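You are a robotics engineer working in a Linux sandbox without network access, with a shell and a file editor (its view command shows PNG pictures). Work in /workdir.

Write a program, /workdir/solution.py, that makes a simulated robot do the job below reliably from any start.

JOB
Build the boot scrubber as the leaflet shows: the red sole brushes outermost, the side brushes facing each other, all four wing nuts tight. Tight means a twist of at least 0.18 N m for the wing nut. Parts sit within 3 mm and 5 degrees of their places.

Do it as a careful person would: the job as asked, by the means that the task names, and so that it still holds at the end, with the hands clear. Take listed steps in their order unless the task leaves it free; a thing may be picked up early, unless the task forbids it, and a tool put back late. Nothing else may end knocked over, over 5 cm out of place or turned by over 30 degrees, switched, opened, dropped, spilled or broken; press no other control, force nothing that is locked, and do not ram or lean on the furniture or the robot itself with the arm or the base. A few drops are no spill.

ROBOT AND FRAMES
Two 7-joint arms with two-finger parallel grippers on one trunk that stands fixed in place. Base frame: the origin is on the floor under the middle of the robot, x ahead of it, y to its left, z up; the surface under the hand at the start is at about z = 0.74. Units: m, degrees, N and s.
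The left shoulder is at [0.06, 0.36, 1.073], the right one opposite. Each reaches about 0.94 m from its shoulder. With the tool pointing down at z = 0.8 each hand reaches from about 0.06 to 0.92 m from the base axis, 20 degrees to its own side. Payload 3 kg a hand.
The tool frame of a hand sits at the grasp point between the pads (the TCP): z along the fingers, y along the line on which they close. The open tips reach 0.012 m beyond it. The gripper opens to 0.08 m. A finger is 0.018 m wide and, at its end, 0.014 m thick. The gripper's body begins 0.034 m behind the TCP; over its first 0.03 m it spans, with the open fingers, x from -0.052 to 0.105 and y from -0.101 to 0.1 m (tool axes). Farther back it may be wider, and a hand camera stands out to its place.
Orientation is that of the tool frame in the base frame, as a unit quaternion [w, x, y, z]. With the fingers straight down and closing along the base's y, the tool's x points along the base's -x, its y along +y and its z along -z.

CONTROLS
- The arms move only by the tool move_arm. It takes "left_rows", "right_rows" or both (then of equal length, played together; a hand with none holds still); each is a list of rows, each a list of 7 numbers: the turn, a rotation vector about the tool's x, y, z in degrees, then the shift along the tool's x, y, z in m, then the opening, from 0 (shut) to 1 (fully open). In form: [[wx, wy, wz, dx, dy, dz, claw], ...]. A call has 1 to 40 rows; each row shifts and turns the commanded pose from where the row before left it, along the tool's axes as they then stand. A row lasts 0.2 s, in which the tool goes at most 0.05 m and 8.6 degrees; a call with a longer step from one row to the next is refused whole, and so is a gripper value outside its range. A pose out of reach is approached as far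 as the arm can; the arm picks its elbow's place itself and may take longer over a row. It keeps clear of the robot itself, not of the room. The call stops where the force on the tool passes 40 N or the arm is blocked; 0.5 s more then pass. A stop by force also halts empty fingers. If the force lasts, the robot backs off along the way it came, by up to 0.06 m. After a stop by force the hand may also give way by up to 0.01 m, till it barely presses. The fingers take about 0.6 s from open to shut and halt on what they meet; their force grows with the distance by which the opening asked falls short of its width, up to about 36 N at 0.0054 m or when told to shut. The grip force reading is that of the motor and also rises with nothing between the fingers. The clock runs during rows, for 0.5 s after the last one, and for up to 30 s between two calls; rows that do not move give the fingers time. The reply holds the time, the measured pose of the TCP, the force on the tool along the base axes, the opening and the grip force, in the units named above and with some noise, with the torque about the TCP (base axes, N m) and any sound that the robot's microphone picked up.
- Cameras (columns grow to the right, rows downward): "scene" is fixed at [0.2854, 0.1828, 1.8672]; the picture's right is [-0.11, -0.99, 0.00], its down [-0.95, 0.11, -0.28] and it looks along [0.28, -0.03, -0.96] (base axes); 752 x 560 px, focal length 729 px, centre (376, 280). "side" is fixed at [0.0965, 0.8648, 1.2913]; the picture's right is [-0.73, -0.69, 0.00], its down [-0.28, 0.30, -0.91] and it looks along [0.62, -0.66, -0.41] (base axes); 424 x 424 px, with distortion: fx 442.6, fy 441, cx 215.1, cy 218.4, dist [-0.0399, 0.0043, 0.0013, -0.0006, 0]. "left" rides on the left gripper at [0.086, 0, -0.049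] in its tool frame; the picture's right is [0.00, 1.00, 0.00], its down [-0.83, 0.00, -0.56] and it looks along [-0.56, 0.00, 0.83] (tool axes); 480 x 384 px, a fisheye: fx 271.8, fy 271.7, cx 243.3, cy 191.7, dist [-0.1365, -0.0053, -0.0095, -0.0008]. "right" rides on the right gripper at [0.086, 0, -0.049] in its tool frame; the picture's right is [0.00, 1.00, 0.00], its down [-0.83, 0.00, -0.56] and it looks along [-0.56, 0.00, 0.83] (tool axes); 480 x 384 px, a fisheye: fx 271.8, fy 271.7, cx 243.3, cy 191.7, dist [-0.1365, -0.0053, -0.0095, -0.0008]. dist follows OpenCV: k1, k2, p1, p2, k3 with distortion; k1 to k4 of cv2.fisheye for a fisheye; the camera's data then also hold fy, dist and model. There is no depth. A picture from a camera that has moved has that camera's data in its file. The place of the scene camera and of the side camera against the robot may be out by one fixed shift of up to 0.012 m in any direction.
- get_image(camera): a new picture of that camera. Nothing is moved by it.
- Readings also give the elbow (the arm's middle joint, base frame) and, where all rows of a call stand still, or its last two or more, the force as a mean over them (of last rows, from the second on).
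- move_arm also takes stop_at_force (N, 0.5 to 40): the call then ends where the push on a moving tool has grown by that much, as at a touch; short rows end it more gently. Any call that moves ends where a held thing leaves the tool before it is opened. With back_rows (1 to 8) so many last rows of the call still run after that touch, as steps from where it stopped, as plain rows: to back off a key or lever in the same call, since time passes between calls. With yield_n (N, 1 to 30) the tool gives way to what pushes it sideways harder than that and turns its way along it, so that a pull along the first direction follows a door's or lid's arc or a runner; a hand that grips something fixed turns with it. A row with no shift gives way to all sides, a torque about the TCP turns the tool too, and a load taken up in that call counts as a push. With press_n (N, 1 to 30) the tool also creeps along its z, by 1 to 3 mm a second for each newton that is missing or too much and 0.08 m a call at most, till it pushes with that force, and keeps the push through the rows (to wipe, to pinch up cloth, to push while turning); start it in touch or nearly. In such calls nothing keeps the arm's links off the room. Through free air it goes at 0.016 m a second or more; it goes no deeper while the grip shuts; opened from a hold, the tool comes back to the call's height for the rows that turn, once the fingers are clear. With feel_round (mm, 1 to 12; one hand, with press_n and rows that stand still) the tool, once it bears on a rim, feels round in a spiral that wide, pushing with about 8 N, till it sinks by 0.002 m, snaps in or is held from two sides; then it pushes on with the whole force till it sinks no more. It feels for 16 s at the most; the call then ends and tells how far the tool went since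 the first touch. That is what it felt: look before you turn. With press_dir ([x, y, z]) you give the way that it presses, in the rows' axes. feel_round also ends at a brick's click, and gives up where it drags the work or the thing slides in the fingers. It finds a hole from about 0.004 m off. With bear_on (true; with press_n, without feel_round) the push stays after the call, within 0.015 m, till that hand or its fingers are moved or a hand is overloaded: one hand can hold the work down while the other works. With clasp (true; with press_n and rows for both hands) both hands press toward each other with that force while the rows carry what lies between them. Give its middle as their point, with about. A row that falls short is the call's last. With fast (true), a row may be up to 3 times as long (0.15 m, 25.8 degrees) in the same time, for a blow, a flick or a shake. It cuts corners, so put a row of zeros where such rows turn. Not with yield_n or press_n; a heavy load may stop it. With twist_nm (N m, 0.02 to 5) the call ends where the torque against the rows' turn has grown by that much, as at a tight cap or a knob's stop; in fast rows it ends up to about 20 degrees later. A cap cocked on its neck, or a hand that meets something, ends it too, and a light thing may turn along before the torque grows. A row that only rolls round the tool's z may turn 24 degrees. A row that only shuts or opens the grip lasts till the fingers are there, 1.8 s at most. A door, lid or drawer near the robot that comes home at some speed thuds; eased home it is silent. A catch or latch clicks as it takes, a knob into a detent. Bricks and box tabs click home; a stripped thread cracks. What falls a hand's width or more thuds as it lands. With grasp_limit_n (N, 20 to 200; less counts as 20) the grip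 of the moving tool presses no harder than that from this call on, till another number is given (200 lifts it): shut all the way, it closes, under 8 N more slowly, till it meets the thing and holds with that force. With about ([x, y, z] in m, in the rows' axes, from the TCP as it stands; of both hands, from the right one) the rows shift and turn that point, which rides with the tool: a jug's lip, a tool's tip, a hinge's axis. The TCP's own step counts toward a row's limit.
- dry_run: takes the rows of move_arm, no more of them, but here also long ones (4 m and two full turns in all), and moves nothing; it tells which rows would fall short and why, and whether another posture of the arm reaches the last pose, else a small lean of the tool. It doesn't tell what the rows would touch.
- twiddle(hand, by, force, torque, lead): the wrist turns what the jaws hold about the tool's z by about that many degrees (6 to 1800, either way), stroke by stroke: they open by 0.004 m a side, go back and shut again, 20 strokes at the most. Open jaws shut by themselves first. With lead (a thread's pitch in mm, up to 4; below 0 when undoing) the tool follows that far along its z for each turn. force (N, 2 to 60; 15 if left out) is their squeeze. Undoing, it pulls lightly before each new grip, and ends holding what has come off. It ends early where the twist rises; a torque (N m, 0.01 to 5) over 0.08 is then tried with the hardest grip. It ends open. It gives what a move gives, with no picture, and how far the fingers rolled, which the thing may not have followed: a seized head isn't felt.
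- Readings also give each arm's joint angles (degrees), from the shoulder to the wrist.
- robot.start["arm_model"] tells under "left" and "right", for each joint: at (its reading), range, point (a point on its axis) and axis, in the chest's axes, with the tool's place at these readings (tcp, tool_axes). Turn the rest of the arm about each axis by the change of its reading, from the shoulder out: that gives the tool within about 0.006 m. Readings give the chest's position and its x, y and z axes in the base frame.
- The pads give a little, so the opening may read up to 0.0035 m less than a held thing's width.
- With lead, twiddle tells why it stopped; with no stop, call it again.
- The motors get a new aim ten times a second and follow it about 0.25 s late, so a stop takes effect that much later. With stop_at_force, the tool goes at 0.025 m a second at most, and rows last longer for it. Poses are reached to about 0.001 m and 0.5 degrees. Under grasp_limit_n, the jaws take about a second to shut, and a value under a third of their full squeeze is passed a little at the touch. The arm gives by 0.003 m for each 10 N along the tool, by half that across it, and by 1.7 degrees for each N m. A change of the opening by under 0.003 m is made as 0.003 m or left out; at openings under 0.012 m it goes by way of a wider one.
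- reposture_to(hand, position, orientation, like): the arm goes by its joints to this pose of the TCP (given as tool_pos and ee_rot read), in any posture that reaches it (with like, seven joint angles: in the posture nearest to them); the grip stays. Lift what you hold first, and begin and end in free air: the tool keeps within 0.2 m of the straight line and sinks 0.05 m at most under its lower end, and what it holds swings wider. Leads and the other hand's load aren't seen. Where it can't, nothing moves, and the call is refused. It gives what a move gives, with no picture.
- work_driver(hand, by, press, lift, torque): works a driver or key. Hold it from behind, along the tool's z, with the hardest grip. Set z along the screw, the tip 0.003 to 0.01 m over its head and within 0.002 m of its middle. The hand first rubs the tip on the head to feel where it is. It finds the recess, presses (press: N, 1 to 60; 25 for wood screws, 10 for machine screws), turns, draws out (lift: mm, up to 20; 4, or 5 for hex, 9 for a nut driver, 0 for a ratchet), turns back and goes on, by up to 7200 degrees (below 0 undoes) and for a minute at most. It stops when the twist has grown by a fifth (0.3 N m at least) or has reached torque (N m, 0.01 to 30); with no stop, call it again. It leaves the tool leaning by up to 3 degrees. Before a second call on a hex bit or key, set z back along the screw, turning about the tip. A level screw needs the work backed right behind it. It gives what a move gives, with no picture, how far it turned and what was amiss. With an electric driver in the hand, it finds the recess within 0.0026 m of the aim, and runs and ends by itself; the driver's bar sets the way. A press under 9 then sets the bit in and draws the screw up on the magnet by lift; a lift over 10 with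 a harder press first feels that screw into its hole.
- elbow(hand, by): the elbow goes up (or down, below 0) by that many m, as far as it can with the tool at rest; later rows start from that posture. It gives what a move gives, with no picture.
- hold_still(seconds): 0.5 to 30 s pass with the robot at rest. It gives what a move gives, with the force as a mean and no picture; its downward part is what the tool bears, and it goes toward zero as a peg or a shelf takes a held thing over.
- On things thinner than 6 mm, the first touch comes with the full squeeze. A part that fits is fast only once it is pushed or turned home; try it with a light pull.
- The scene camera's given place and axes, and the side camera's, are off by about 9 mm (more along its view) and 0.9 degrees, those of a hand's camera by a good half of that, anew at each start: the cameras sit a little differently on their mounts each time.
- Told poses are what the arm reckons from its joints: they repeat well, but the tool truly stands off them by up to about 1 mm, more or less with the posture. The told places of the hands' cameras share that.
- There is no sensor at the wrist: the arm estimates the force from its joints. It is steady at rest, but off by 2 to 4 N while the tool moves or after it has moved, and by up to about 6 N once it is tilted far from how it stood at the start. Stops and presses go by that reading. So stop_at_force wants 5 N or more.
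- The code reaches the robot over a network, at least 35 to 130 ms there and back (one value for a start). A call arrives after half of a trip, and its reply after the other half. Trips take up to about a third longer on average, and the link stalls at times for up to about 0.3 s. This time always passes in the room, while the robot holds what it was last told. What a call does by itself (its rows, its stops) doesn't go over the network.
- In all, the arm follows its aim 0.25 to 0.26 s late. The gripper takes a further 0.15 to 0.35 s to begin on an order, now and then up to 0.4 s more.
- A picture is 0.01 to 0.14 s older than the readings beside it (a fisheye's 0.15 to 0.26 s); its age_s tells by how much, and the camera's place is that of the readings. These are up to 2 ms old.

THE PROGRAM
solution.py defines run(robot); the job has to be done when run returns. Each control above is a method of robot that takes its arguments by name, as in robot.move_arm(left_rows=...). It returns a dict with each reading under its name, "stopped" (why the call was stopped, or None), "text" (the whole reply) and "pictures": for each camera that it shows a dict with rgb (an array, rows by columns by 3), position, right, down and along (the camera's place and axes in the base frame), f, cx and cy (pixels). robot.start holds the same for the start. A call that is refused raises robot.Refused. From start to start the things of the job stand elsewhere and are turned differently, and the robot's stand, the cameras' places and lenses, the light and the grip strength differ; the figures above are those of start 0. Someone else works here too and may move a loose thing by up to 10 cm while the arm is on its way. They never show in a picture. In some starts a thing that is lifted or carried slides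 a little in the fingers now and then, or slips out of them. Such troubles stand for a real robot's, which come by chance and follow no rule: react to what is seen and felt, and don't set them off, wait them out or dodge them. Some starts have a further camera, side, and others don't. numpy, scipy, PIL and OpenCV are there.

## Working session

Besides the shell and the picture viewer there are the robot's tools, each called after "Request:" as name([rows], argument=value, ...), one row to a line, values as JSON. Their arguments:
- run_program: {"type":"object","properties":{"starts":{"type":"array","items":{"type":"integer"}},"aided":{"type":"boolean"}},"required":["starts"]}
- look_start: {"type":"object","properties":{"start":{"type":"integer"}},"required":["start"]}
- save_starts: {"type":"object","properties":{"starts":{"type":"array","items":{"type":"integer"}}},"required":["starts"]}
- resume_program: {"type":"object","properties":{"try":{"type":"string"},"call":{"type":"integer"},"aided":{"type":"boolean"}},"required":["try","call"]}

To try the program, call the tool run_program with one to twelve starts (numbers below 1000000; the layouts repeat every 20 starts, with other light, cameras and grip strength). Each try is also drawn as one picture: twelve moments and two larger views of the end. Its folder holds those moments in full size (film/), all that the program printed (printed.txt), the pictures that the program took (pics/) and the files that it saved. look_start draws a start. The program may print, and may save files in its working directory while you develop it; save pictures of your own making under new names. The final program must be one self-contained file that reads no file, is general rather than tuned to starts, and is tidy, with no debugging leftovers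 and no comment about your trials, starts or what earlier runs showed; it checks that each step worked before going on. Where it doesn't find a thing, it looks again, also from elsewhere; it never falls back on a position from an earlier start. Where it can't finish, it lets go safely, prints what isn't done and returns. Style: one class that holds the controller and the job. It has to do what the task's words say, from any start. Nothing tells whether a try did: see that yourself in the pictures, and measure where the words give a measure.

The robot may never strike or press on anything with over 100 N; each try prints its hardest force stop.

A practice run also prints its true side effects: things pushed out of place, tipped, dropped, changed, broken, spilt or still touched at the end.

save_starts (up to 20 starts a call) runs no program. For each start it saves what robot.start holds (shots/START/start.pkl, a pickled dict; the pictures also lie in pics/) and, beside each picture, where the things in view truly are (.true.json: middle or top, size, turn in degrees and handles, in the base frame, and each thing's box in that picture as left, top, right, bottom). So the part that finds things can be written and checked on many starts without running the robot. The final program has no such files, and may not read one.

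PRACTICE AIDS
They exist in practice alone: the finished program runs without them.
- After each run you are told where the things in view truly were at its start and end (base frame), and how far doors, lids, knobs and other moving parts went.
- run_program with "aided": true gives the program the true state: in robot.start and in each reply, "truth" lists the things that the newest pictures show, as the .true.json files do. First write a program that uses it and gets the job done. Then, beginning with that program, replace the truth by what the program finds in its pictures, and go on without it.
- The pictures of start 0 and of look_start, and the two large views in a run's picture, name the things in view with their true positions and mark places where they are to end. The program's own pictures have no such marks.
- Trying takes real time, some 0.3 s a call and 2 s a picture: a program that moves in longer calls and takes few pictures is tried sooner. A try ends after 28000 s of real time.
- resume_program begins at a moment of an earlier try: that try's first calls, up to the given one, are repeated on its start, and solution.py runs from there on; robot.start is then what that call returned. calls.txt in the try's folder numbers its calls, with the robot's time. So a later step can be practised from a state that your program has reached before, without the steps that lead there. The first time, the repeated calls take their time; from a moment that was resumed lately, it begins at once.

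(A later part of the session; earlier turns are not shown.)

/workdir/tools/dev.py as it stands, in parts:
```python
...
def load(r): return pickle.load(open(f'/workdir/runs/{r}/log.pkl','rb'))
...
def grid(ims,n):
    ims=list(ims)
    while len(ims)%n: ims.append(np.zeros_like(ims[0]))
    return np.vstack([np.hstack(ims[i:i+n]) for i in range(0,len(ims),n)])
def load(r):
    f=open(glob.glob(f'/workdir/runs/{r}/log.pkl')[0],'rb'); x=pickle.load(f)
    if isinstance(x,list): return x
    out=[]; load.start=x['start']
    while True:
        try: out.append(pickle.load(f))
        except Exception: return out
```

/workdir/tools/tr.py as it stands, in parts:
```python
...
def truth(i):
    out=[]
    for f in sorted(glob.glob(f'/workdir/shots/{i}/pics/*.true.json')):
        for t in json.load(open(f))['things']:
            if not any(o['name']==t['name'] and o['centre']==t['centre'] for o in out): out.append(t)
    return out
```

Request:
run_program(starts=[10,11,12,13,14,15,16,17,18,19], aided=true)

```text
start 10: the program ran to its end; ended at 116 s after 74 calls; force stops 0; side effects: none; picture: runs/008_start10/film.png
truly, at the start (base frame, m): scrubber base middle [0.706, 0.006, 0.795], turned 177.0 degrees; stiff sole brush middle [0.728, 0.337, 0.765], turned -90.0 degrees; soft sole brush middle [0.503, 0.295, 0.761], turned -168.0 degrees; soft sole brush middle [0.794, 0.337, 0.765], turned -90.0 degrees; stiff sole brush middle [0.662, 0.337, 0.765], turned -90.0 degrees; clamp bar middle [0.584, -0.235, 0.754], turned 0.0 degrees; side brush middle [0.712, -0.235, 0.767], turned 0.0 degrees; clamp bar middle [0.64, -0.235, 0.754], turned 0.0 degrees; side brush middle [0.798, -0.235, 0.767], turned 0.0 degrees; spacer middle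 [0.502, 0.378, 0.751], turned 155.0 degrees; spacer middle [0.665, 0.216, 0.76], turned -18.0 degrees; spacer middle [0.623, 0.173, 0.76], turned 101.0 degrees; spacer middle [0.84, 0.278, 0.751], turned -8.0 degrees; wing nut middle [0.626, -0.394, 0.756], turned -59.0 degrees; wing nut middle [0.667, -0.37, 0.758], turned -90.0 degrees; wing nut middle [0.733, -0.37, 0.758], turned -90.0 degrees
truly, at the end (base frame, m): scrubber base middle [0.706, 0.006, 0.795], turned 177.0 degrees; stiff sole brush middle [0.728, 0.337, 0.765], turned -90.0 degrees; soft sole brush middle [0.503, 0.295, 0.761], turned -168.0 degrees; soft sole brush middle [0.794, 0.337, 0.765], turned -90.0 degrees; stiff sole brush middle [0.662, 0.337, 0.765], turned -90.0 degrees; clamp bar middle [0.584, -0.235, 0.754], turned 0.0 degrees; side brush middle [0.712, -0.235, 0.767], turned 0.0 degrees; clamp bar middle [0.64, -0.235, 0.754], turned 0.0 degrees; side brush middle [0.798, -0.235, 0.767], turned 0.0 degrees; spacer middle [0.502, 0.378, 0.751], turned 155.0 degrees; spacer middle [0.665, 0.216, 0.76], turned -18.0 degrees; spacer middle [0.623, 0.173, 0.76], turned 101.0 degrees; spacer middle [0.84, 0.278, 0.751], turned -8.0 degrees; wing nut middle [0.626, -0.394, 0.756], turned -59.0 degrees; wing nut middle [0.667, -0.37, 0.758], turned -90.0 degrees; wing nut middle [0.733, -0.37, 0.758], turned -90.0 degrees

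start 11: the program ran to its end; ended at 120 s after 78 calls; force stops 0; side effects: none; picture: runs/008_start11/film.png
truly, at the start (base frame, m): scrubber base middle [0.664, 0.026, 0.795], turned -169.0 degrees; stiff sole brush middle [0.678, 0.337, 0.765], turned -90.0 degrees; soft sole brush middle [0.446, 0.302, 0.761], turned 4.0 degrees; soft sole brush middle [0.782, 0.355, 0.765], turned -121.0 degrees; stiff sole brush middle [0.612, 0.337, 0.765], turned -90.0 degrees; clamp bar middle [0.532, -0.212, 0.754], turned -174.0 degrees; side brush middle [0.662, -0.235, 0.767], turned 0.0 degrees; clamp bar middle [0.59, -0.235, 0.754], turned 0.0 degrees; side brush middle [0.748, -0.235, 0.767], turned 0.0 degrees; spacer middle [0.421, 0.228, 0.751], turned 55.0 degrees; spacer middle [0.638, 0.178, 0.76], turned 44.0 degrees; spacer middle [0.662, 0.215, 0.76], turned -97.0 degrees; spacer middle [0.744, 0.197, 0.76], turned -90.0 degrees; wing nut middle [0.551, -0.37, 0.758], turned -90.0 degrees; wing nut middle [0.617, -0.37, 0.758], turned -90.0 degrees; wing nut middle [0.683, -0.37, 0.758], turned -90.0 degrees
truly, at the end (base frame, m): scrubber base middle [0.664, 0.026, 0.795], turned -169.0 degrees; stiff sole brush middle [0.678, 0.337, 0.765], turned -90.0 degrees; soft sole brush middle [0.446, 0.302, 0.761], turned 4.0 degrees; soft sole brush middle [0.782, 0.355, 0.765], turned -121.0 degrees; stiff sole brush middle [0.612, 0.337, 0.765], turned -90.0 degrees; clamp bar middle [0.532, -0.212, 0.754], turned -174.0 degrees; side brush middle [0.662, -0.235, 0.767], turned 0.0 degrees; clamp bar middle [0.59, -0.235, 0.754], turned 0.0 degrees; side brush middle [0.748, -0.235, 0.767], turned 0.0 degrees; spacer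 middle [0.421, 0.228, 0.751], turned 55.0 degrees; spacer middle [0.638, 0.178, 0.76], turned 44.0 degrees; spacer middle [0.662, 0.215, 0.76], turned -97.0 degrees; spacer middle [0.744, 0.197, 0.76], turned -90.0 degrees; wing nut middle [0.551, -0.37, 0.758], turned -90.0 degrees; wing nut middle [0.617, -0.37, 0.758], turned -90.0 degrees; wing nut middle [0.683, -0.37, 0.758], turned -90.0 degrees

start 12: the program ran to its end; ended at 110 s after 74 calls; force stops 0; side effects: none; picture: runs/008_start12/film.png
truly, at the start (base frame, m): scrubber base middle [0.676, -0.009, 0.795], turned 0.0 degrees; stiff sole brush middle [0.678, 0.337, 0.765], turned -90.0 degrees; soft sole brush middle [0.534, 0.373, 0.765], turned -99.0 degrees; soft sole brush middle [0.778, 0.337, 0.765], turned 80.0 degrees; stiff sole brush middle [0.612, 0.337, 0.765], turned -90.0 degrees; clamp bar middle [0.514, -0.191, 0.754], turned -176.0 degrees; side brush middle [0.662, -0.235, 0.767], turned 0.0 degrees; clamp bar middle [0.59, -0.235, 0.754], turned 0.0 degrees; side brush middle [0.748, -0.235, 0.767], turned 0.0 degrees; spacer middle [0.45, 0.218, 0.751], turned -121.0 degrees; spacer middle [0.608, 0.154, 0.751], turned -123.0 degrees; spacer middle [0.574, 0.185, 0.76], turned 79.0 degrees; spacer middle [0.762, 0.187, 0.76], turned -70.0 degrees; wing nut middle [0.551, -0.37, 0.758], turned -90.0 degrees; wing nut middle [0.606, -0.362, 0.756], turned 71.0 degrees; wing nut middle [0.694, -0.355, 0.756], turned 175.0 degrees
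truly, at the end (base frame, m): scrubber base middle [0.676, -0.009, 0.795], turned 0.0 degrees; stiff sole brush middle [0.678, 0.337, 0.765], turned -90.0 degrees; soft sole brush middle [0.534, 0.373, 0.765], turned -99.0 degrees; soft sole brush middle [0.778, 0.337, 0.765], turned 80.0 degrees; stiff sole brush middle [0.612, 0.337, 0.765], turned -90.0 degrees; clamp bar middle [0.514, -0.191, 0.754], turned -176.0 degrees; side brush middle [0.662, -0.235, 0.767], turned 0.0 degrees; clamp bar middle [0.59, -0.235, 0.754], turned 0.0 degrees; side brush middle [0.748, -0.235, 0.767], turned 0.0 degrees; spacer middle [0.45, 0.218, 0.751], turned -121.0 degrees; spacer middle [0.608, 0.154, 0.751], turned -123.0 degrees; spacer middle [0.574, 0.185, 0.76], turned 79.0 degrees; spacer middle [0.762, 0.187, 0.76], turned -70.0 degrees; wing nut middle [0.551, -0.37, 0.758], turned -90.0 degrees; wing nut middle [0.606, -0.362, 0.756], turned 71.0 degrees; wing nut middle [0.694, -0.355, 0.756], turned 175.0 degrees

start 13: the program ran to its end; ended at 112 s after 74 calls; force stops 0; side effects: none; picture: runs/008_start13/film.png
truly, at the start (base frame, m): scrubber base middle [0.627, 0.006, 0.795], turned -94.0 degrees; stiff sole brush middle [0.678, 0.337, 0.765], turned -90.0 degrees; soft sole brush middle [0.499, 0.355, 0.764], turned 124.0 degrees; soft sole brush middle [0.752, 0.389, 0.765], turned 93.0 degrees; stiff sole brush middle [0.612, 0.337, 0.765], turned -90.0 degrees; clamp bar middle [0.534, -0.235, 0.754], turned 0.0 degrees; side brush middle [0.662, -0.235, 0.767], turned 0.0 degrees; clamp bar middle [0.59, -0.235, 0.754], turned 0.0 degrees; side brush middle [0.748, -0.235, 0.767], turned 0.0 degrees; spacer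 middle [0.554, 0.242, 0.76], turned -7.0 degrees; spacer middle [0.57, 0.156, 0.751], turned -32.0 degrees; spacer middle [0.696, 0.17, 0.76], turned -165.0 degrees; spacer middle [0.766, 0.19, 0.76], turned -146.0 degrees; wing nut middle [0.798, -0.151, 0.747], turned -95.0 degrees; wing nut middle [0.617, -0.37, 0.758], turned -90.0 degrees; wing nut middle [0.683, -0.37, 0.758], turned -90.0 degrees
truly, at the end (base frame, m): scrubber base middle [0.627, 0.006, 0.795], turned -94.0 degrees; stiff sole brush middle [0.678, 0.337, 0.765], turned -90.0 degrees; soft sole brush middle [0.499, 0.355, 0.764], turned 124.0 degrees; soft sole brush middle [0.752, 0.389, 0.765], turned 93.0 degrees; stiff sole brush middle [0.612, 0.337, 0.765], turned -90.0 degrees; clamp bar middle [0.534, -0.235, 0.754], turned 0.0 degrees; side brush middle [0.662, -0.235, 0.767], turned 0.0 degrees; clamp bar middle [0.59, -0.235, 0.754], turned 0.0 degrees; side brush middle [0.748, -0.235, 0.767], turned 0.0 degrees; spacer middle [0.554, 0.242, 0.76], turned -7.0 degrees; spacer middle [0.57, 0.156, 0.751], turned -32.0 degrees; spacer middle [0.696, 0.17, 0.76], turned -165.0 degrees; spacer middle [0.766, 0.19, 0.76], turned -146.0 degrees; wing nut middle [0.798, -0.151, 0.747], turned -95.0 degrees; wing nut middle [0.617, -0.37, 0.758], turned -90.0 degrees; wing nut middle [0.683, -0.37, 0.758], turned -90.0 degrees

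start 14: the program ran to its end; ended at 112 s after 74 calls; force stops 0; side effects: none; picture: runs/008_start14/film.png
truly, at the start (base frame, m): scrubber base middle [0.696, 0.006, 0.795], turned -96.0 degrees; stiff sole brush middle [0.663, 0.326, 0.765], turned -86.0 degrees; soft sole brush middle [0.498, 0.313, 0.763], turned 109.0 degrees; soft sole brush middle [0.744, 0.393, 0.765], turned -103.0 degrees; stiff sole brush middle [0.613, 0.334, 0.765], turned -90.0 degrees; clamp bar middle [0.527, -0.229, 0.754], turned 175.0 degrees; side brush middle [0.662, -0.235, 0.767], turned 0.0 degrees; clamp bar middle [0.59, -0.235, 0.754], turned 0.0 degrees; side brush middle [0.748, -0.235, 0.767], turned 0.0 degrees; spacer middle [0.548, 0.194, 0.76], turned -90.0 degrees; spacer middle [0.585, 0.175, 0.76], turned -163.0 degrees; spacer middle [0.617, 0.149, 0.749], turned -7.0 degrees; spacer middle [0.727, 0.232, 0.76], turned 52.0 degrees; wing nut middle [0.549, -0.402, 0.756], turned -177.0 degrees; wing nut middle [0.639, -0.348, 0.756], turned 50.0 degrees; wing nut middle [0.683, -0.37, 0.758], turned -90.0 degrees
truly, at the end (base frame, m): scrubber base middle [0.696, 0.006, 0.795], turned -96.0 degrees; stiff sole brush middle [0.663, 0.326, 0.765], turned -86.0 degrees; soft sole brush middle [0.498, 0.313, 0.763], turned 109.0 degrees; soft sole brush middle [0.744, 0.393, 0.765], turned -103.0 degrees; stiff sole brush middle [0.613, 0.334, 0.765], turned -90.0 degrees; clamp bar middle [0.527, -0.229, 0.754], turned 175.0 degrees; side brush middle [0.662, -0.235, 0.767], turned 0.0 degrees; clamp bar middle [0.59, -0.235, 0.754], turned 0.0 degrees; side brush middle [0.748, -0.235, 0.767], turned 0.0 degrees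; spacer middle [0.548, 0.194, 0.76], turned -90.0 degrees; spacer middle [0.585, 0.175, 0.76], turned -163.0 degrees; spacer middle [0.617, 0.149, 0.749], turned -7.0 degrees; spacer middle [0.727, 0.232, 0.76], turned 52.0 degrees; wing nut middle [0.549, -0.402, 0.756], turned -177.0 degrees; wing nut middle [0.639, -0.348, 0.756], turned 50.0 degrees; wing nut middle [0.683, -0.37, 0.758], turned -90.0 degrees

start 15: the program ran to its end; ended at 117 s after 74 calls; force stops 0; side effects: none; picture: runs/008_start15/film.png
truly, at the start (base frame, m): scrubber base middle [0.633, 0.106, 0.795], turned -91.0 degrees; stiff sole brush middle [0.766, 0.406, 0.765], turned 174.0 degrees; soft sole brush middle [0.465, 0.447, 0.761], turned -47.0 degrees; soft sole brush middle [0.714, 0.302, 0.765], turned -5.0 degrees; stiff sole brush middle [0.614, 0.435, 0.765], turned -92.0 degrees; clamp bar middle [0.528, -0.131, 0.754], turned 0.0 degrees; side brush middle [0.655, -0.131, 0.767], turned 0.0 degrees; clamp bar middle [0.584, -0.131, 0.754], turned 0.0 degrees; side brush middle [0.741, -0.131, 0.767], turned 0.0 degrees; spacer middle [0.532, 0.306, 0.76], turned -7.0 degrees; spacer middle [0.65, 0.246, 0.749], turned 178.0 degrees; spacer middle [0.575, 0.381, 0.76], turned -91.0 degrees; spacer middle [0.791, 0.356, 0.749], turned 90.0 degrees; wing nut middle [0.726, -0.266, 0.756], turned 102.0 degrees; wing nut middle [0.585, -0.255, 0.756], turned -73.0 degrees; wing nut middle [0.654, -0.253, 0.756], turned 55.0 degrees
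truly, at the end (base frame, m): scrubber base middle [0.633, 0.106, 0.795], turned -91.0 degrees; stiff sole brush middle [0.766, 0.406, 0.765], turned 174.0 degrees; soft sole brush middle [0.465, 0.447, 0.761], turned -47.0 degrees; soft sole brush middle [0.714, 0.302, 0.765], turned -5.0 degrees; stiff sole brush middle [0.614, 0.435, 0.765], turned -92.0 degrees; clamp bar middle [0.528, -0.131, 0.754], turned 0.0 degrees; side brush middle [0.655, -0.131, 0.767], turned 0.0 degrees; clamp bar middle [0.584, -0.131, 0.754], turned 0.0 degrees; side brush middle [0.741, -0.131, 0.767], turned 0.0 degrees; spacer middle [0.532, 0.306, 0.76], turned -7.0 degrees; spacer middle [0.65, 0.246, 0.749], turned 178.0 degrees; spacer middle [0.575, 0.381, 0.76], turned -91.0 degrees; spacer middle [0.791, 0.356, 0.749], turned 90.0 degrees; wing nut middle [0.726, -0.266, 0.756], turned 102.0 degrees; wing nut middle [0.585, -0.255, 0.756], turned -73.0 degrees; wing nut middle [0.654, -0.253, 0.756], turned 55.0 degrees

start 16: the program ran to its end; ended at 114 s after 74 calls; force stops 0; side effects: none; picture: runs/008_start16/film.png
truly, at the start (base frame, m): scrubber base middle [0.619, -0.081, 0.795], turned -84.0 degrees; stiff sole brush middle [0.678, 0.237, 0.765], turned -90.0 degrees; soft sole brush middle [0.446, 0.216, 0.761], turned 7.0 degrees; soft sole brush middle [0.792, 0.279, 0.763], turned -58.0 degrees; stiff sole brush middle [0.612, 0.237, 0.765], turned -90.0 degrees; clamp bar middle [0.534, -0.335, 0.754], turned 0.0 degrees; side brush middle [0.662, -0.335, 0.767], turned 0.0 degrees; clamp bar middle [0.59, -0.335, 0.754], turned 0.0 degrees; side brush middle [0.748, -0.335, 0.767], turned 0.0 degrees; spacer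 middle [0.448, 0.275, 0.751], turned -152.0 degrees; spacer middle [0.645, 0.099, 0.76], turned -48.0 degrees; spacer middle [0.703, 0.105, 0.76], turned 129.0 degrees; spacer middle [0.758, 0.075, 0.76], turned 115.0 degrees; wing nut middle [0.556, -0.515, 0.748], turned -31.0 degrees; wing nut middle [0.629, -0.461, 0.756], turned -88.0 degrees; wing nut middle [0.683, -0.47, 0.758], turned -90.0 degrees
truly, at the end (base frame, m): scrubber base middle [0.619, -0.081, 0.795], turned -84.0 degrees; stiff sole brush middle [0.678, 0.237, 0.765], turned -90.0 degrees; soft sole brush middle [0.446, 0.216, 0.761], turned 7.0 degrees; soft sole brush middle [0.792, 0.279, 0.763], turned -58.0 degrees; stiff sole brush middle [0.612, 0.237, 0.765], turned -90.0 degrees; clamp bar middle [0.534, -0.335, 0.754], turned 0.0 degrees; side brush middle [0.662, -0.335, 0.767], turned 0.0 degrees; clamp bar middle [0.59, -0.335, 0.754], turned 0.0 degrees; side brush middle [0.748, -0.335, 0.767], turned 0.0 degrees; spacer middle [0.448, 0.275, 0.751], turned -152.0 degrees; spacer middle [0.645, 0.099, 0.76], turned -48.0 degrees; spacer middle [0.703, 0.105, 0.76], turned 129.0 degrees; spacer middle [0.758, 0.075, 0.76], turned 115.0 degrees; wing nut middle [0.556, -0.515, 0.748], turned -31.0 degrees; wing nut middle [0.629, -0.461, 0.756], turned -88.0 degrees; wing nut middle [0.683, -0.47, 0.758], turned -90.0 degrees

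start 17: the program ran to its end; ended at 109 s after 74 calls; force stops 0; side effects: none; picture: runs/008_start17/film.png
truly, at the start (base frame, m): scrubber base middle [0.625, -0.035, 0.795], turned -90.0 degrees; stiff sole brush middle [0.673, 0.271, 0.765], turned -89.0 degrees; soft sole brush middle [0.471, 0.255, 0.762], turned 45.0 degrees; soft sole brush middle [0.739, 0.272, 0.765], turned -89.0 degrees; stiff sole brush middle [0.585, 0.327, 0.765], turned -89.0 degrees; clamp bar middle [0.534, -0.285, 0.754], turned 0.0 degrees; side brush middle [0.662, -0.285, 0.767], turned 0.0 degrees; clamp bar middle [0.59, -0.285, 0.754], turned 0.0 degrees; side brush middle [0.734, -0.284, 0.767], turned -3.0 degrees; spacer middle [0.556, 0.153, 0.76], turned 173.0 degrees; spacer middle [0.685, 0.106, 0.76], turned 111.0 degrees; spacer middle [0.6, 0.126, 0.76], turned -63.0 degrees; spacer middle [0.795, 0.266, 0.749], turned -81.0 degrees; wing nut middle [0.584, -0.445, 0.756], turned 144.0 degrees; wing nut middle [0.634, -0.423, 0.756], turned 157.0 degrees; wing nut middle [0.69, -0.405, 0.756], turned 110.0 degrees
truly, at the end (base frame, m): scrubber base middle [0.625, -0.035, 0.795], turned -90.0 degrees; stiff sole brush middle [0.673, 0.271, 0.765], turned -89.0 degrees; soft sole brush middle [0.471, 0.255, 0.762], turned 45.0 degrees; soft sole brush middle [0.739, 0.272, 0.765], turned -89.0 degrees; stiff sole brush middle [0.585, 0.327, 0.765], turned -89.0 degrees; clamp bar middle [0.534, -0.285, 0.754], turned 0.0 degrees; side brush middle [0.662, -0.285, 0.767], turned 0.0 degrees; clamp bar middle [0.59, -0.285, 0.754], turned 0.0 degrees; side brush middle [0.734, -0.284, 0.767], turned -3.0 degrees; spacer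 middle [0.556, 0.153, 0.76], turned 173.0 degrees; spacer middle [0.685, 0.106, 0.76], turned 111.0 degrees; spacer middle [0.6, 0.126, 0.76], turned -63.0 degrees; spacer middle [0.795, 0.266, 0.749], turned -81.0 degrees; wing nut middle [0.584, -0.445, 0.756], turned 144.0 degrees; wing nut middle [0.634, -0.423, 0.756], turned 157.0 degrees; wing nut middle [0.69, -0.405, 0.756], turned 110.0 degrees

start 18: the program ran to its end; ended at 113 s after 74 calls; force stops 0; side effects: none; picture: runs/008_start18/film.png
truly, at the start (base frame, m): scrubber base middle [0.639, -0.033, 0.795], turned -165.0 degrees; stiff sole brush middle [0.694, 0.306, 0.765], turned 90.0 degrees; soft sole brush middle [0.489, 0.235, 0.761], turned -178.0 degrees; soft sole brush middle [0.828, 0.283, 0.765], turned 125.0 degrees; stiff sole brush middle [0.632, 0.294, 0.765], turned 101.0 degrees; clamp bar middle [0.584, -0.285, 0.754], turned 0.0 degrees; side brush middle [0.712, -0.285, 0.767], turned 0.0 degrees; clamp bar middle [0.64, -0.285, 0.754], turned 0.0 degrees; side brush middle [0.798, -0.285, 0.767], turned 0.0 degrees; spacer middle [0.508, 0.192, 0.751], turned -82.0 degrees; spacer middle [0.611, 0.163, 0.76], turned -59.0 degrees; spacer middle [0.697, 0.123, 0.76], turned 97.0 degrees; spacer middle [0.816, 0.131, 0.76], turned 7.0 degrees; wing nut middle [0.625, -0.439, 0.756], turned 110.0 degrees; wing nut middle [0.667, -0.42, 0.758], turned -90.0 degrees; wing nut middle [0.724, -0.401, 0.756], turned -35.0 degrees
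truly, at the end (base frame, m): scrubber base middle [0.639, -0.033, 0.795], turned -165.0 degrees; stiff sole brush middle [0.694, 0.306, 0.765], turned 90.0 degrees; soft sole brush middle [0.489, 0.235, 0.761], turned -178.0 degrees; soft sole brush middle [0.828, 0.283, 0.765], turned 125.0 degrees; stiff sole brush middle [0.632, 0.294, 0.765], turned 101.0 degrees; clamp bar middle [0.584, -0.285, 0.754], turned 0.0 degrees; side brush middle [0.712, -0.285, 0.767], turned 0.0 degrees; clamp bar middle [0.64, -0.285, 0.754], turned 0.0 degrees; side brush middle [0.798, -0.285, 0.767], turned 0.0 degrees; spacer middle [0.508, 0.192, 0.751], turned -82.0 degrees; spacer middle [0.611, 0.163, 0.76], turned -59.0 degrees; spacer middle [0.697, 0.123, 0.76], turned 97.0 degrees; spacer middle [0.816, 0.131, 0.76], turned 7.0 degrees; wing nut middle [0.625, -0.439, 0.756], turned 110.0 degrees; wing nut middle [0.667, -0.42, 0.758], turned -90.0 degrees; wing nut middle [0.724, -0.401, 0.756], turned -35.0 degrees

start 19: the program ran to its end; ended at 117 s after 74 calls; force stops 0; side effects: none; picture: runs/008_start19/film.png
truly, at the start (base frame, m): scrubber base middle [0.671, -0.051, 0.795], turned -91.0 degrees; stiff sole brush middle [0.728, 0.287, 0.765], turned -90.0 degrees; soft sole brush middle [0.494, 0.187, 0.756], turned -91.0 degrees; soft sole brush middle [0.793, 0.332, 0.765], turned 78.0 degrees; stiff sole brush middle [0.662, 0.287, 0.765], turned -90.0 degrees; clamp bar middle [0.584, -0.285, 0.754], turned 0.0 degrees; side brush middle [0.712, -0.285, 0.767], turned 0.0 degrees; clamp bar middle [0.64, -0.285, 0.754], turned 0.0 degrees; side brush middle [0.798, -0.285, 0.767], turned 0.0 degrees; spacer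 middle [0.612, 0.281, 0.76], turned -67.0 degrees; spacer middle [0.63, 0.156, 0.76], turned 59.0 degrees; spacer middle [0.65, 0.096, 0.749], turned 3.0 degrees; spacer middle [0.794, 0.147, 0.76], turned -90.0 degrees; wing nut middle [0.601, -0.42, 0.758], turned -90.0 degrees; wing nut middle [0.638, -0.409, 0.756], turned 37.0 degrees; wing nut middle [0.76, -0.409, 0.756], turned -137.0 degrees
truly, at the end (base frame, m): scrubber base middle [0.671, -0.051, 0.795], turned -91.0 degrees; stiff sole brush middle [0.728, 0.287, 0.765], turned -90.0 degrees; soft sole brush middle [0.494, 0.187, 0.756], turned -91.0 degrees; soft sole brush middle [0.793, 0.332, 0.765], turned 78.0 degrees; stiff sole brush middle [0.662, 0.287, 0.765], turned -90.0 degrees; clamp bar middle [0.584, -0.285, 0.754], turned 0.0 degrees; side brush middle [0.712, -0.285, 0.767], turned 0.0 degrees; clamp bar middle [0.64, -0.285, 0.754], turned 0.0 degrees; side brush middle [0.798, -0.285, 0.767], turned 0.0 degrees; spacer middle [0.612, 0.281, 0.76], turned -67.0 degrees; spacer middle [0.63, 0.156, 0.76], turned 59.0 degrees; spacer middle [0.65, 0.096, 0.749], turned 3.0 degrees; spacer middle [0.794, 0.147, 0.76], turned -90.0 degrees; wing nut middle [0.601, -0.42, 0.758], turned -90.0 degrees; wing nut middle [0.638, -0.409, 0.756], turned 37.0 degrees; wing nut middle [0.76, -0.409, 0.756], turned -137.0 degrees
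```

View /workdir/start0/pics/000_scene.png

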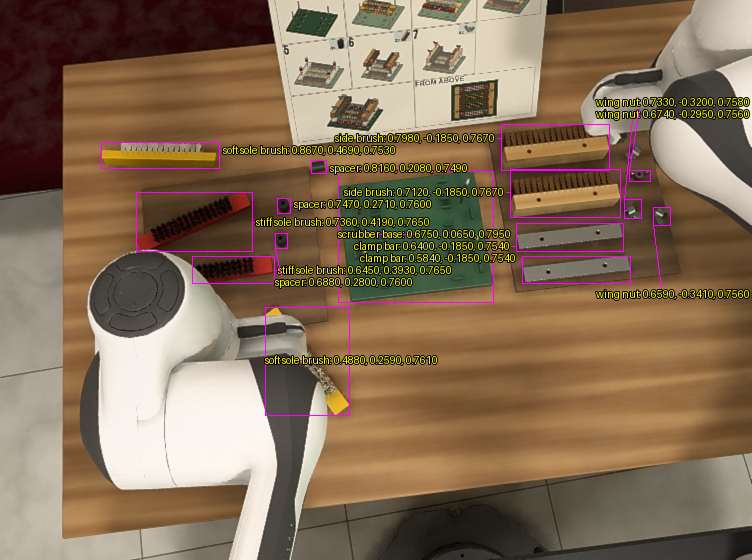

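```bash
cd /workdir; cat > /tmp/a.py <<'E'
import sys; sys.path.insert(0,'/workdir/tools')
from dev import *
L=load('008_start14')
print([(i,d['cam'][0],d['tag']) for i,d in enumerate(L)])
ims=[L[i]['rgb'][:,:,::-1] for i in (0,1,2,3,4,5,8,9,10,17,18,19,20,27,28,29)]
cv2.imwrite('/workdir/v/a.png',grid(ims,4))
print({k:v for k,v in L[0].items() if k not in('rgb','truth','read')})
for t in pickle.load(open('/workdir/runs/008_start14/truth.pkl','rb')): print(t)
E
python3 /tmp/a.py
```

```text
[(0, 'l', 'survey'), (1, 'l', 'survey'), (2, 'l', 'survey'), (3, 'l', 'survey'), (4, 'l', 'calib'), (5, 'l', 'calib'), (6, 'l', 'calib'), (7, 'l', 'calib'), (8, 'l', 'soft sole brush'), (9, 'l', 'soft sole brush'), (10, 'l', 'spacer'), (11, 'l', 'spacer'), (12, 'l', 'spacer'), (13, 'l', 'spacer'), (14, 'l', 'spacer'), (15, 'l', 'spacer'), (16, 'l', 'spacer'), (17, 'l', 'spacer'), (18, 'r', 'survey'), (19, 'r', 'survey'), (20, 'r', 'survey'), (21, 'r', 'survey'), (22, 'r', 'calib'), (23, 'r', 'calib'), (24, 'r', 'calib'), (25, 'r', 'calib'), (26, 'r', 'side brush'), (27, 'r', 'side brush'), (28, 'r', 'wing nut'), (29, 'r', 'wing nut'), (30, 'r', 'wing nut'), (31, 'r', 'wing nut'), (32, 'r', 'wing nut'), (33, 'r', 'wing nut')]
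{'position': array([0.34, 0.44, 1.08]), 'right': array([-0.,  1., -0.]), 'down': array([0.9 , 0.  , 0.44]), 'along': array([ 0.44, -0.  , -0.9 ]), 'f': 271.8, 'cx': 243.3, 'cy': 191.7, 'fy': 271.7, 'dist': array([-0.14, -0.01, -0.01, -0.  ]), 'model': 'fisheye', 'age_s': 0.239, 'cam': 'left', 'tag': 'survey', 'call': 4}
{'name': 'scrubber base', 'centre': [0.696, 0.006, 0.795], 'size': [0.23, 0.2, 0.11], 'yaw': -96.0, 'tilt': 0, 'foot_top_z': [0.74, 0.85]}
{'name': 'stiff sole brush', 'centre': [0.663, 0.326, 0.765], 'size': [0.19, 0.026, 0.032], 'yaw': -86.0, 'tilt': 0, 'foot_top_z': [0.749, 0.78]}
{'name': 'soft sole brush', 'centre': [0.498, 0.313, 0.763], 'size': [0.19, 0.026, 0.032], 'yaw': 109.0, 'tilt': 10, 'foot_top_z': [0.74, 0.786]}
{'name': 'soft sole brush', 'centre': [0.744, 0.393, 0.765], 'size': [0.19, 0.026, 0.032], 'yaw': -103.0, 'tilt': 0, 'foot_top_z': [0.749, 0.78]}
{'name': 'stiff sole brush', 'centre': [0.613, 0.334, 0.765], 'size': [0.19, 0.026, 0.032], 'yaw': -90.0, 'tilt': 0, 'foot_top_z': [0.749, 0.78]}
{'name': 'clamp bar', 'centre': [0.527, -0.229, 0.754], 'size': [0.024, 0.17, 0.01], 'yaw': 175.0, 'tilt': 0, 'foot_top_z': [0.749, 0.759]}
{'name': 'side brush', 'centre': [0.662, -0.235, 0.767], 'size': [0.052, 0.17, 0.036], 'yaw': 0.0, 'tilt': 0, 'foot_top_z': [0.749, 0.785]}
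{'name': 'clamp bar', 'centre': [0.59, -0.235, 0.754], 'size': [0.024, 0.17, 0.01], 'yaw': 0.0, 'tilt': 0, 'foot_top_z': [0.749, 0.759]}
{'name': 'side brush', 'centre': [0.748, -0.235, 0.767], 'size': [0.052, 0.17, 0.036], 'yaw': 0.0, 'tilt': 0, 'foot_top_z': [0.749, 0.785]}
{'name': 'spacer', 'centre': [0.548, 0.194, 0.76], 'size': [0.018, 0.017, 0.022], 'yaw': -90.0, 'tilt': 0, 'foot_top_z': [0.749, 0.771]}
{'name': 'spacer', 'centre': [0.585, 0.175, 0.76], 'size': [0.018, 0.017, 0.022], 'yaw': -163.0, 'tilt': 0, 'foot_top_z': [0.749, 0.771]}
{'name': 'spacer', 'centre': [0.617, 0.149, 0.749], 'size': [0.018, 0.017, 0.022], 'yaw': -7.0, 'tilt': 90, 'foot_top_z': [0.74, 0.757]}
{'name': 'spacer', 'centre': [0.727, 0.232, 0.76], 'size': [0.018, 0.017, 0.022], 'yaw': 52.0, 'tilt': 0, 'foot_top_z': [0.749, 0.771]}
{'name': 'wing nut', 'centre': [0.549, -0.402, 0.756], 'size': [0.034, 0.014, 0.019], 'yaw': -177.0, 'tilt': 90, 'foot_top_z': [0.749, 0.763]}
{'name': 'wing nut', 'centre': [0.639, -0.348, 0.756], 'size': [0.034, 0.014, 0.019], 'yaw': 50.0, 'tilt': 90, 'foot_top_z': [0.749, 0.763]}
{'name': 'wing nut', 'centre': [0.683, -0.37, 0.758], 'size': [0.034, 0.014, 0.019], 'yaw': -90.0, 'tilt': 0, 'foot_top_z': [0.749, 0.768]}
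```

View /workdir/v/a.png

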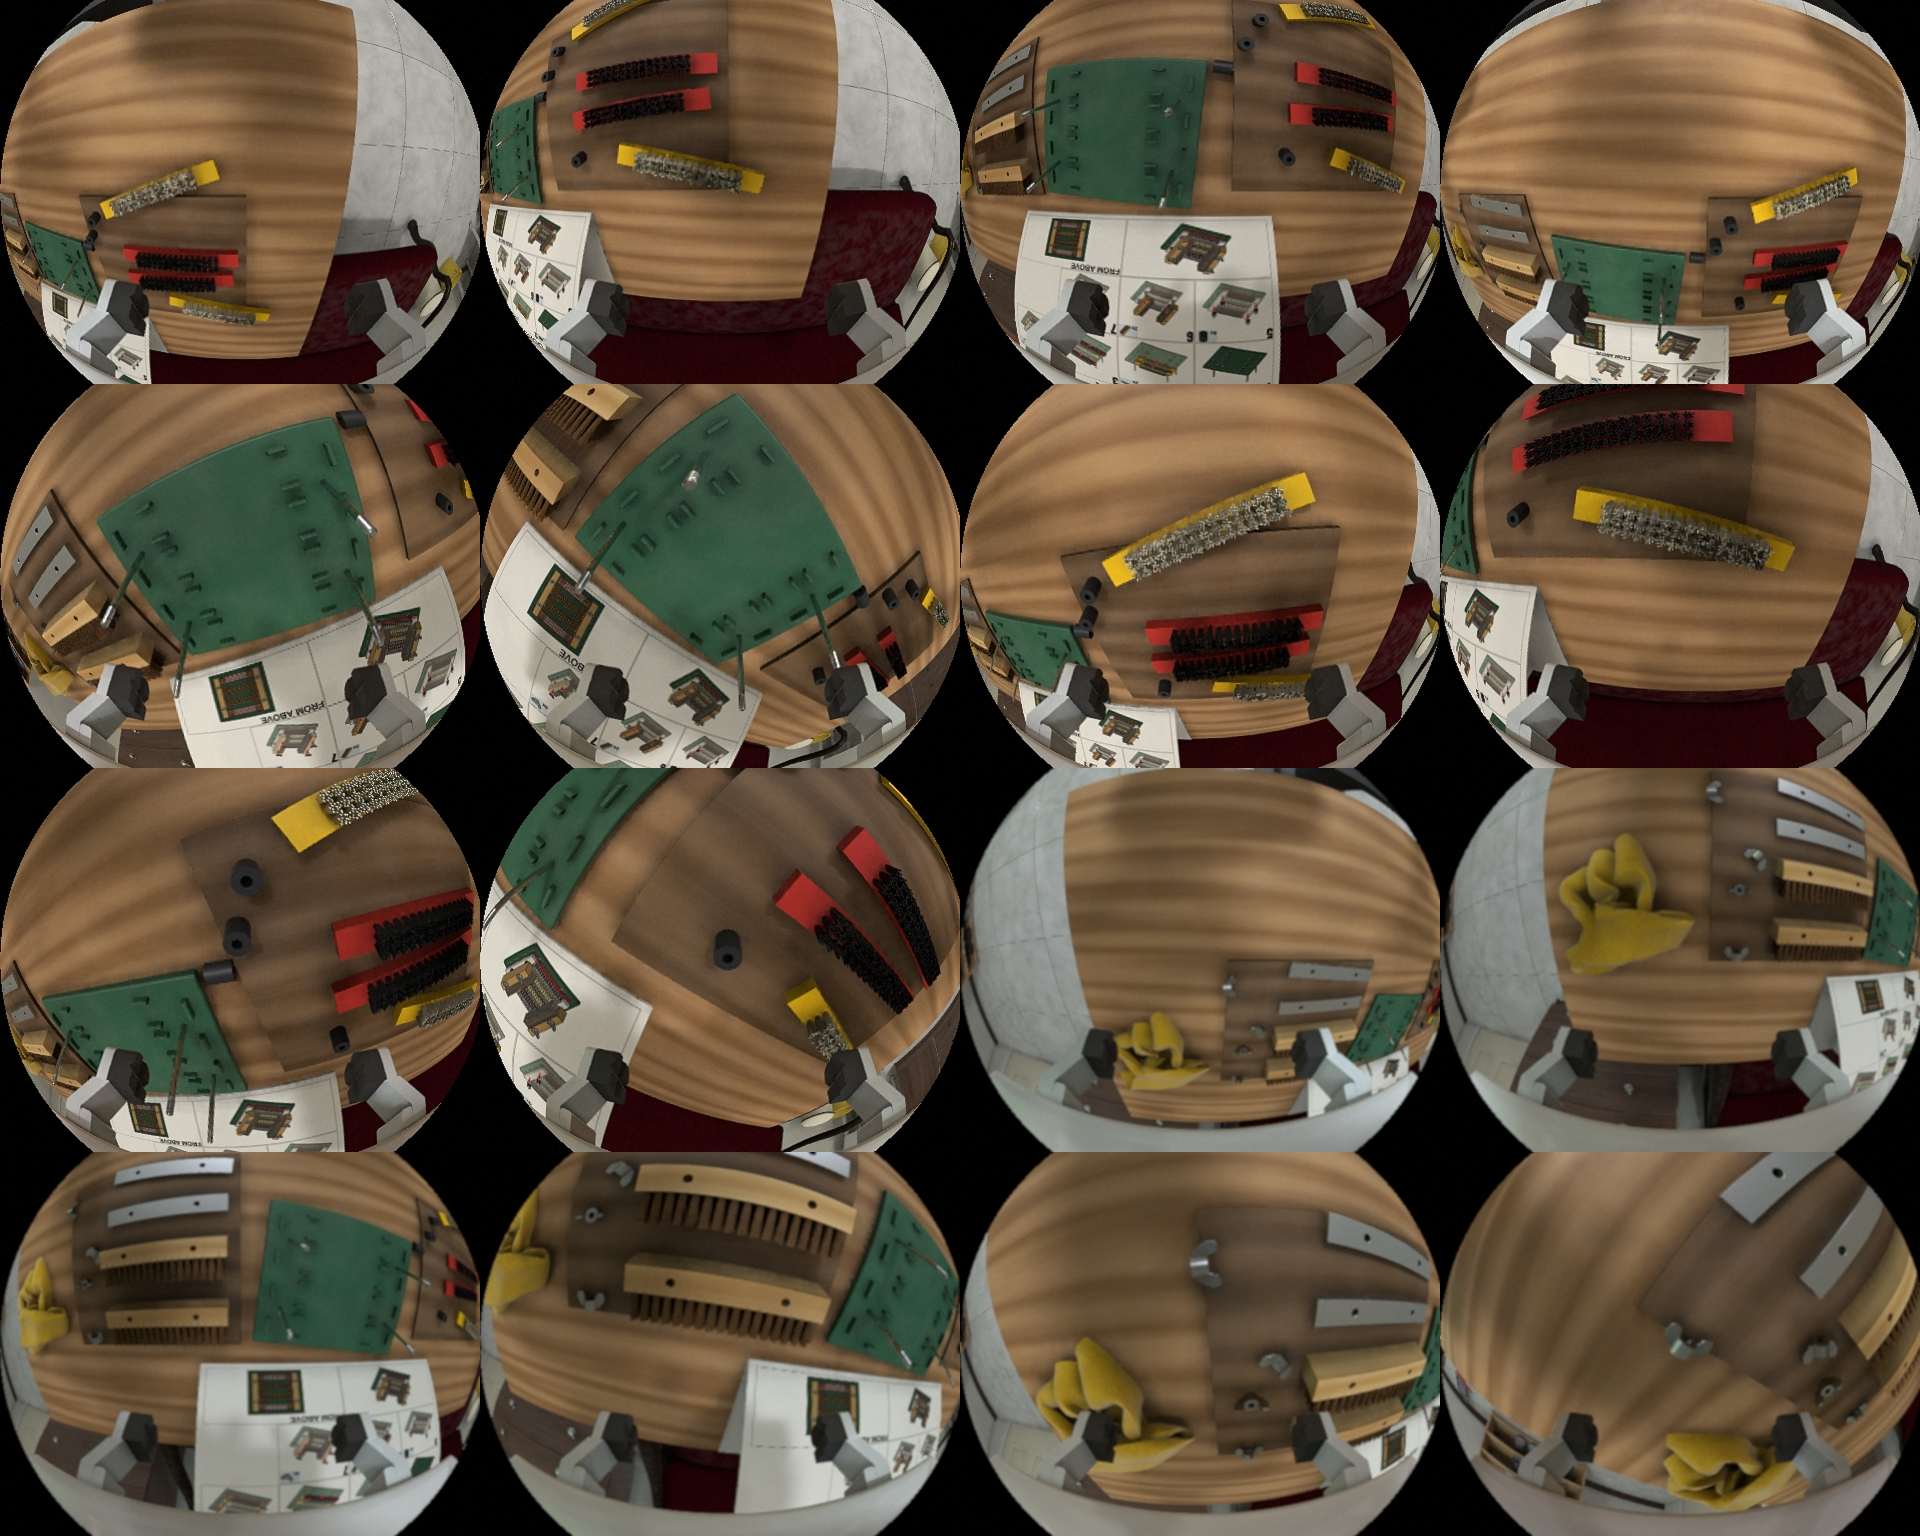

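```bash
cd /workdir; cat >> tools/dev.py <<'E'
def run_of(i): return ('007' if i<10 else '008')+f'_start{i}'
def truth_of(i): return pickle.load(open(f'/workdir/runs/{run_of(i)}/truth.pkl','rb'))
E
cat > /tmp/a.py <<'E'
import sys; sys.path.insert(0,'/workdir/tools')
from dev import *
tiles=[]
for s in range(20):
    L=load(run_of(s))
    for h in HANDS:
        D=[d for d in L if d['cam']==h]
        d=D[0]; m=np.mean([x['rgb'] for x in D],0)
        mx=np.max([x['rgb'].max(2) for x in D],0)
        mask=(mx>40).astype(np.uint8); c=max(cv2.findContours(mask,cv2.RETR_EXTERNAL,cv2.CHAIN_APPROX_NONE)[0],key=len)[:,0].astype(float)
        c=c[(c[:,1]>3)&(c[:,1]<380)&(c[:,0]>2)&(c[:,0]<477)]
        A=np.c_[2*c,np.ones(len(c))]; p=np.linalg.lstsq(A,(c**2).sum(1),rcond=None)[0]
        print(s,h[0],d['f'],d['fy'],d['cx'],d['cy'],d['dist'][:2].round(4).tolist(),'circle',p[:2],np.sqrt(p[2]+p[0]**2+p[1]**2).round(1),'w',d['read'][h+'_width'])
        if s in(0,5,14): tiles.append(cv2.resize(np.clip(m[250:384,40:440,::-1]*1.3,0,255).astype(np.uint8),None,fx=2.4,fy=2.4,interpolation=cv2.INTER_CUBIC))
cv2.imwrite('/workdir/v/a.png',grid(tiles,2))
E
python3 /tmp/a.py; cat tools/ba.py
```

```text
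0 l 271.8 271.7 243.3 191.7 [-0.1365, -0.0053] circle [243.23 191.56] 244.2 w 0.0799
0 r 271.8 271.7 243.3 191.7 [-0.1365, -0.0053] circle [243.32 191.7 ] 244.3 w 0.0799
1 l 271.8 271.7 243.3 191.7 [-0.1365, -0.0053] circle [243.24 191.76] 244.5 w 0.0801
1 r 271.8 271.7 243.3 191.7 [-0.1365, -0.0053] circle [243.39 191.72] 244.2 w 0.0801
2 l 271.8 271.7 243.3 191.7 [-0.1365, -0.0053] circle [243.33 191.7 ] 244.3 w 0.08
2 r 271.8 271.7 243.3 191.7 [-0.1365, -0.0053] circle [243.32 191.77] 244.5 w 0.08
3 l 271.8 271.7 243.3 191.7 [-0.1365, -0.0053] circle [243.24 191.66] 243.8 w 0.0801
3 r 271.8 271.7 243.3 191.7 [-0.1365, -0.0053] circle [243.42 191.71] 243.1 w 0.0801
4 l 271.8 271.7 243.3 191.7 [-0.1365, -0.0053] circle [243.28 191.67] 243.5 w 0.0799
4 r 271.8 271.7 243.3 191.7 [-0.1365, -0.0053] circle [243.4  191.75] 243.7 w 0.0799
5 l 271.8 271.7 243.3 191.7 [-0.1365, -0.0053] circle [243.28 191.7 ] 243.8 w 0.08
5 r 271.8 271.7 243.3 191.7 [-0.1365, -0.0053] circle [243.38 191.62] 243.8 w 0.08
6 l 271.8 271.7 243.3 191.7 [-0.1365, -0.0053] circle [243.28 191.7 ] 243.8 w 0.0799
6 r 271.8 271.7 243.3 191.7 [-0.1365, -0.0053] circle [243.28 191.7 ] 243.8 w 0.0799
7 l 271.8 271.7 243.3 191.7 [-0.1365, -0.0053] circle [243.3 191.6] 243.4 w 0.08
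7 r 271.8 271.7 243.3 191.7 [-0.1365, -0.0053] circle [243.28 191.7 ] 243.8 w 0.08
8 l 271.8 271.7 243.3 191.7 [-0.1365, -0.0053] circle [243.22 192.01] 244.1 w 0.0799
8 r 271.8 271.7 243.3 191.7 [-0.1365, -0.0053] circle [243.33 191.73] 243.9 w 0.0799
9 l 271.8 271.7 243.3 191.7 [-0.1365, -0.0053] circle [243.31 191.68] 244.3 w 0.08
9 r 271.8 271.7 243.3 191.7 [-0.1365, -0.0053] circle [243.28 191.7 ] 243.8 w 0.08
10 l 271.8 271.7 243.3 191.7 [-0.1365, -0.0053] circle [243.35 191.75] 244.3 w 0.08
10 r 271.8 271.7 243.3 191.7 [-0.1365, -0.0053] circle [243.33 191.69] 244.2 w 0.08
11 l 271.8 271.7 243.3 191.7 [-0.1365, -0.0053] circle [243.28 191.7 ] 243.8 w 0.0802
11 r 271.8 271.7 243.3 191.7 [-0.1365, -0.0053] circle [243.28 191.7 ] 243.8 w 0.0802
12 l 271.8 271.7 243.3 191.7 [-0.1365, -0.0053] circle [243.34 191.81] 243.3 w 0.08
12 r 271.8 271.7 243.3 191.7 [-0.1365, -0.0053] circle [243.33 191.69] 244.3 w 0.08
13 l 271.8 271.7 243.3 191.7 [-0.1365, -0.0053] circle [243.28 191.71] 243.9 w 0.0799
13 r 271.8 271.7 243.3 191.7 [-0.1365, -0.0053] circle [243.39 191.81] 244.0 w 0.0799
14 l 271.8 271.7 243.3 191.7 [-0.1365, -0.0053] circle [243.18 191.76] 243.6 w 0.08
14 r 271.8 271.7 243.3 191.7 [-0.1365, -0.0053] circle [243.38 191.8 ] 244.5 w 0.08
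15 l 271.8 271.7 243.3 191.7 [-0.1365, -0.0053] circle [243.21 191.79] 243.1 w 0.0799
15 r 271.8 271.7 243.3 191.7 [-0.1365, -0.0053] circle [243.3 191.7] 243.0 w 0.0799
16 l 271.8 271.7 243.3 191.7 [-0.1365, -0.0053] circle [243.16 191.8 ] 244.7 w 0.0799
16 r 271.8 271.7 243.3 191.7 [-0.1365, -0.0053] circle [243.24 191.66] 244.0 w 0.0799
17 l 271.8 271.7 243.3 191.7 [-0.1365, -0.0053] circle [243.32 191.69] 244.3 w 0.08
17 r 271.8 271.7 243.3 191.7 [-0.1365, -0.0053] circle [243.28 191.7 ] 243.8 w 0.08
18 l 271.8 271.7 243.3 191.7 [-0.1365, -0.0053] circle [243.27 191.69] 243.8 w 0.0799
18 r 271.8 271.7 243.3 191.7 [-0.1365, -0.0053] circle [243.25 191.72] 243.8 w 0.0799
19 l 271.8 271.7 243.3 191.7 [-0.1365, -0.0053] circle [243.32 191.7 ] 244.3 w 0.0801
19 r 271.8 271.7 243.3 191.7 [-0.1365, -0.0053] circle [243.31 191.66] 244.4 w 0.0801
from shapefit import *
from ctl0 import qR
from scipy.optimize import least_squares
def unproject(v,px):
    d=(px-v.centre)/v.focal; td=np.linalg.norm(d,axis=-1); t=td.copy(); k=v.dist
    for _ in range(30):
        t2=t*t; t=np.minimum(td/(1+t2*(k[0]+t2*(k[1]+t2*(k[2]+t2*k[3])))),1.25)
    return np.concatenate([unit(d)*np.sin(t)[...,None],np.cos(t)[...,None]],-1)
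def feats(v):
    # SIFT on a stereographic (conformal) remap
    n=900; f=400; a,b=np.meshgrid(np.arange(n)-n/2,np.arange(n)-n/2)
    def ray(a,b):
        r=np.hypot(a,b)+1e-9; t=2*np.arctan(r/(2*f)); return np.stack([a/r*np.sin(t),b/r*np.sin(t),np.cos(t)],-1)
    uv=project(v,ray(a,b)); g=cv2.remap(cv2.cvtColor(v.rgb,cv2.COLOR_RGB2GRAY),*uv.astype(np.float32).transpose(2,0,1),cv2.INTER_CUBIC)
    mask=in_picture(v,uv,8)&(uv[...,1]<345)&~((uv[...,1]>258)&(np.abs(np.abs(uv[...,0]-243)-135)<55))
    kp,de=cv2.SIFT_create(contrastThreshold=.015,enable_precise_upscale=True).detectAndCompute(g,mask.astype(np.uint8))
    p=np.array([k.pt for k in kp])-n/2; ok=np.array([k.size for k in kp])<14
    de=np.sqrt(de/de.sum(1,keepdims=True))
    return ray(p[ok,0],p[ok,1]),de[ok]
def pairs(vs):
    F=[feats(v) for v in vs]; out=[]
    for i in range(len(vs)):
        for j in range(i):
            if distance(vs[i].camera,vs[j].camera)<.01: continue
            S=F[i][1]@F[j][1].T; b=S.argmax(1); s=np.sort(S,1)[:,-2:]
            ok=(S.argmax(0)[b]==np.arange(len(b)))&(np.sqrt(2-2*s[:,1].clip(max=1))<.75*np.sqrt(2-2*s[:,0].clip(max=1)))
            if ok.sum()>5: out.append((i,j,F[i][0][ok],F[j][0][b[ok]]))
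    return out
def epi(cams,P,sc=0):
    r=[]
    for i,j,a,b in P:
        if sc: a=unit(a*[1+sc,1+sc,1]); b=unit(b*[1+sc,1+sc,1])
        a=a@cams[i][:3,:3].T; b=b@cams[j][:3,:3].T; t=unit(cams[i][:3,3]-cams[j][:3,3])
        n1=np.cross(t,a); n2=np.cross(t,b)
        r.append((n1*b).sum(1)/np.sqrt((n1**2).sum(1)+(n2**2).sum(1))*272)
    return np.concatenate(r)
def ba(vs,P,tools,sv=None,intr=False):
    n=len(vs); x=np.zeros(7+(6*n if sv else 0))
    def cams(x): return [t@NOMINAL_MOUNT@nudge(x[:6]*.001)@(nudge(x[7+6*i:13+6*i]*.001) if sv else np.eye(4)) for i,t in enumerate(tools)]
    for fs in (4,2,1,.5):
        def f(x):
            e=epi(cams(x),P,x[6]*.001); e=np.sign(e)*fs*np.sqrt(e*e/(e*e+fs*fs))
            return np.concatenate([e,[x[6]*(.001 if intr else 1e3)],x[:6]*.01]+([x[7:]*np.tile(sv,n)] if sv else []))
        x=least_squares(f,x,max_nfev=12).x
    e=epi(cams(x),P,x[6]*.001)
    return x,(np.abs(e)<1).sum(),np.median(np.abs(e[np.abs(e)<2]))
if __name__=='__main__':
  out={}
  for r in sys.argv[1:]:
    L=load(r)
    for h in HANDS:
        D=[d for d in L if d['cam']==h]; vs=[mkview(d) for d in D]; P=pairs(vs)
        t1=[v.tool for v in vs]; t2=[pose(d['read'][h+'_tool_pos'],v.tool[:3,:3]) for d,v in zip(D,vs)]
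        for nm,t,sv,intr in (('pic',t1,None,0),('pic+f',t1,None,1),('read',t2,None,0)):
            x,n,m=ba(vs,P,t,sv,intr); print(r,h,nm,x[:3],np.degrees(x[3:6]*.001),'f',x[6].round(1),n,m.round(3),flush=True)
            if nm=='pic': out[(r,h)]=NOMINAL_MOUNT@nudge(x[:6]*.001)
  pickle.dump(out,open('/workdir/v/ba.pkl','wb'))
```

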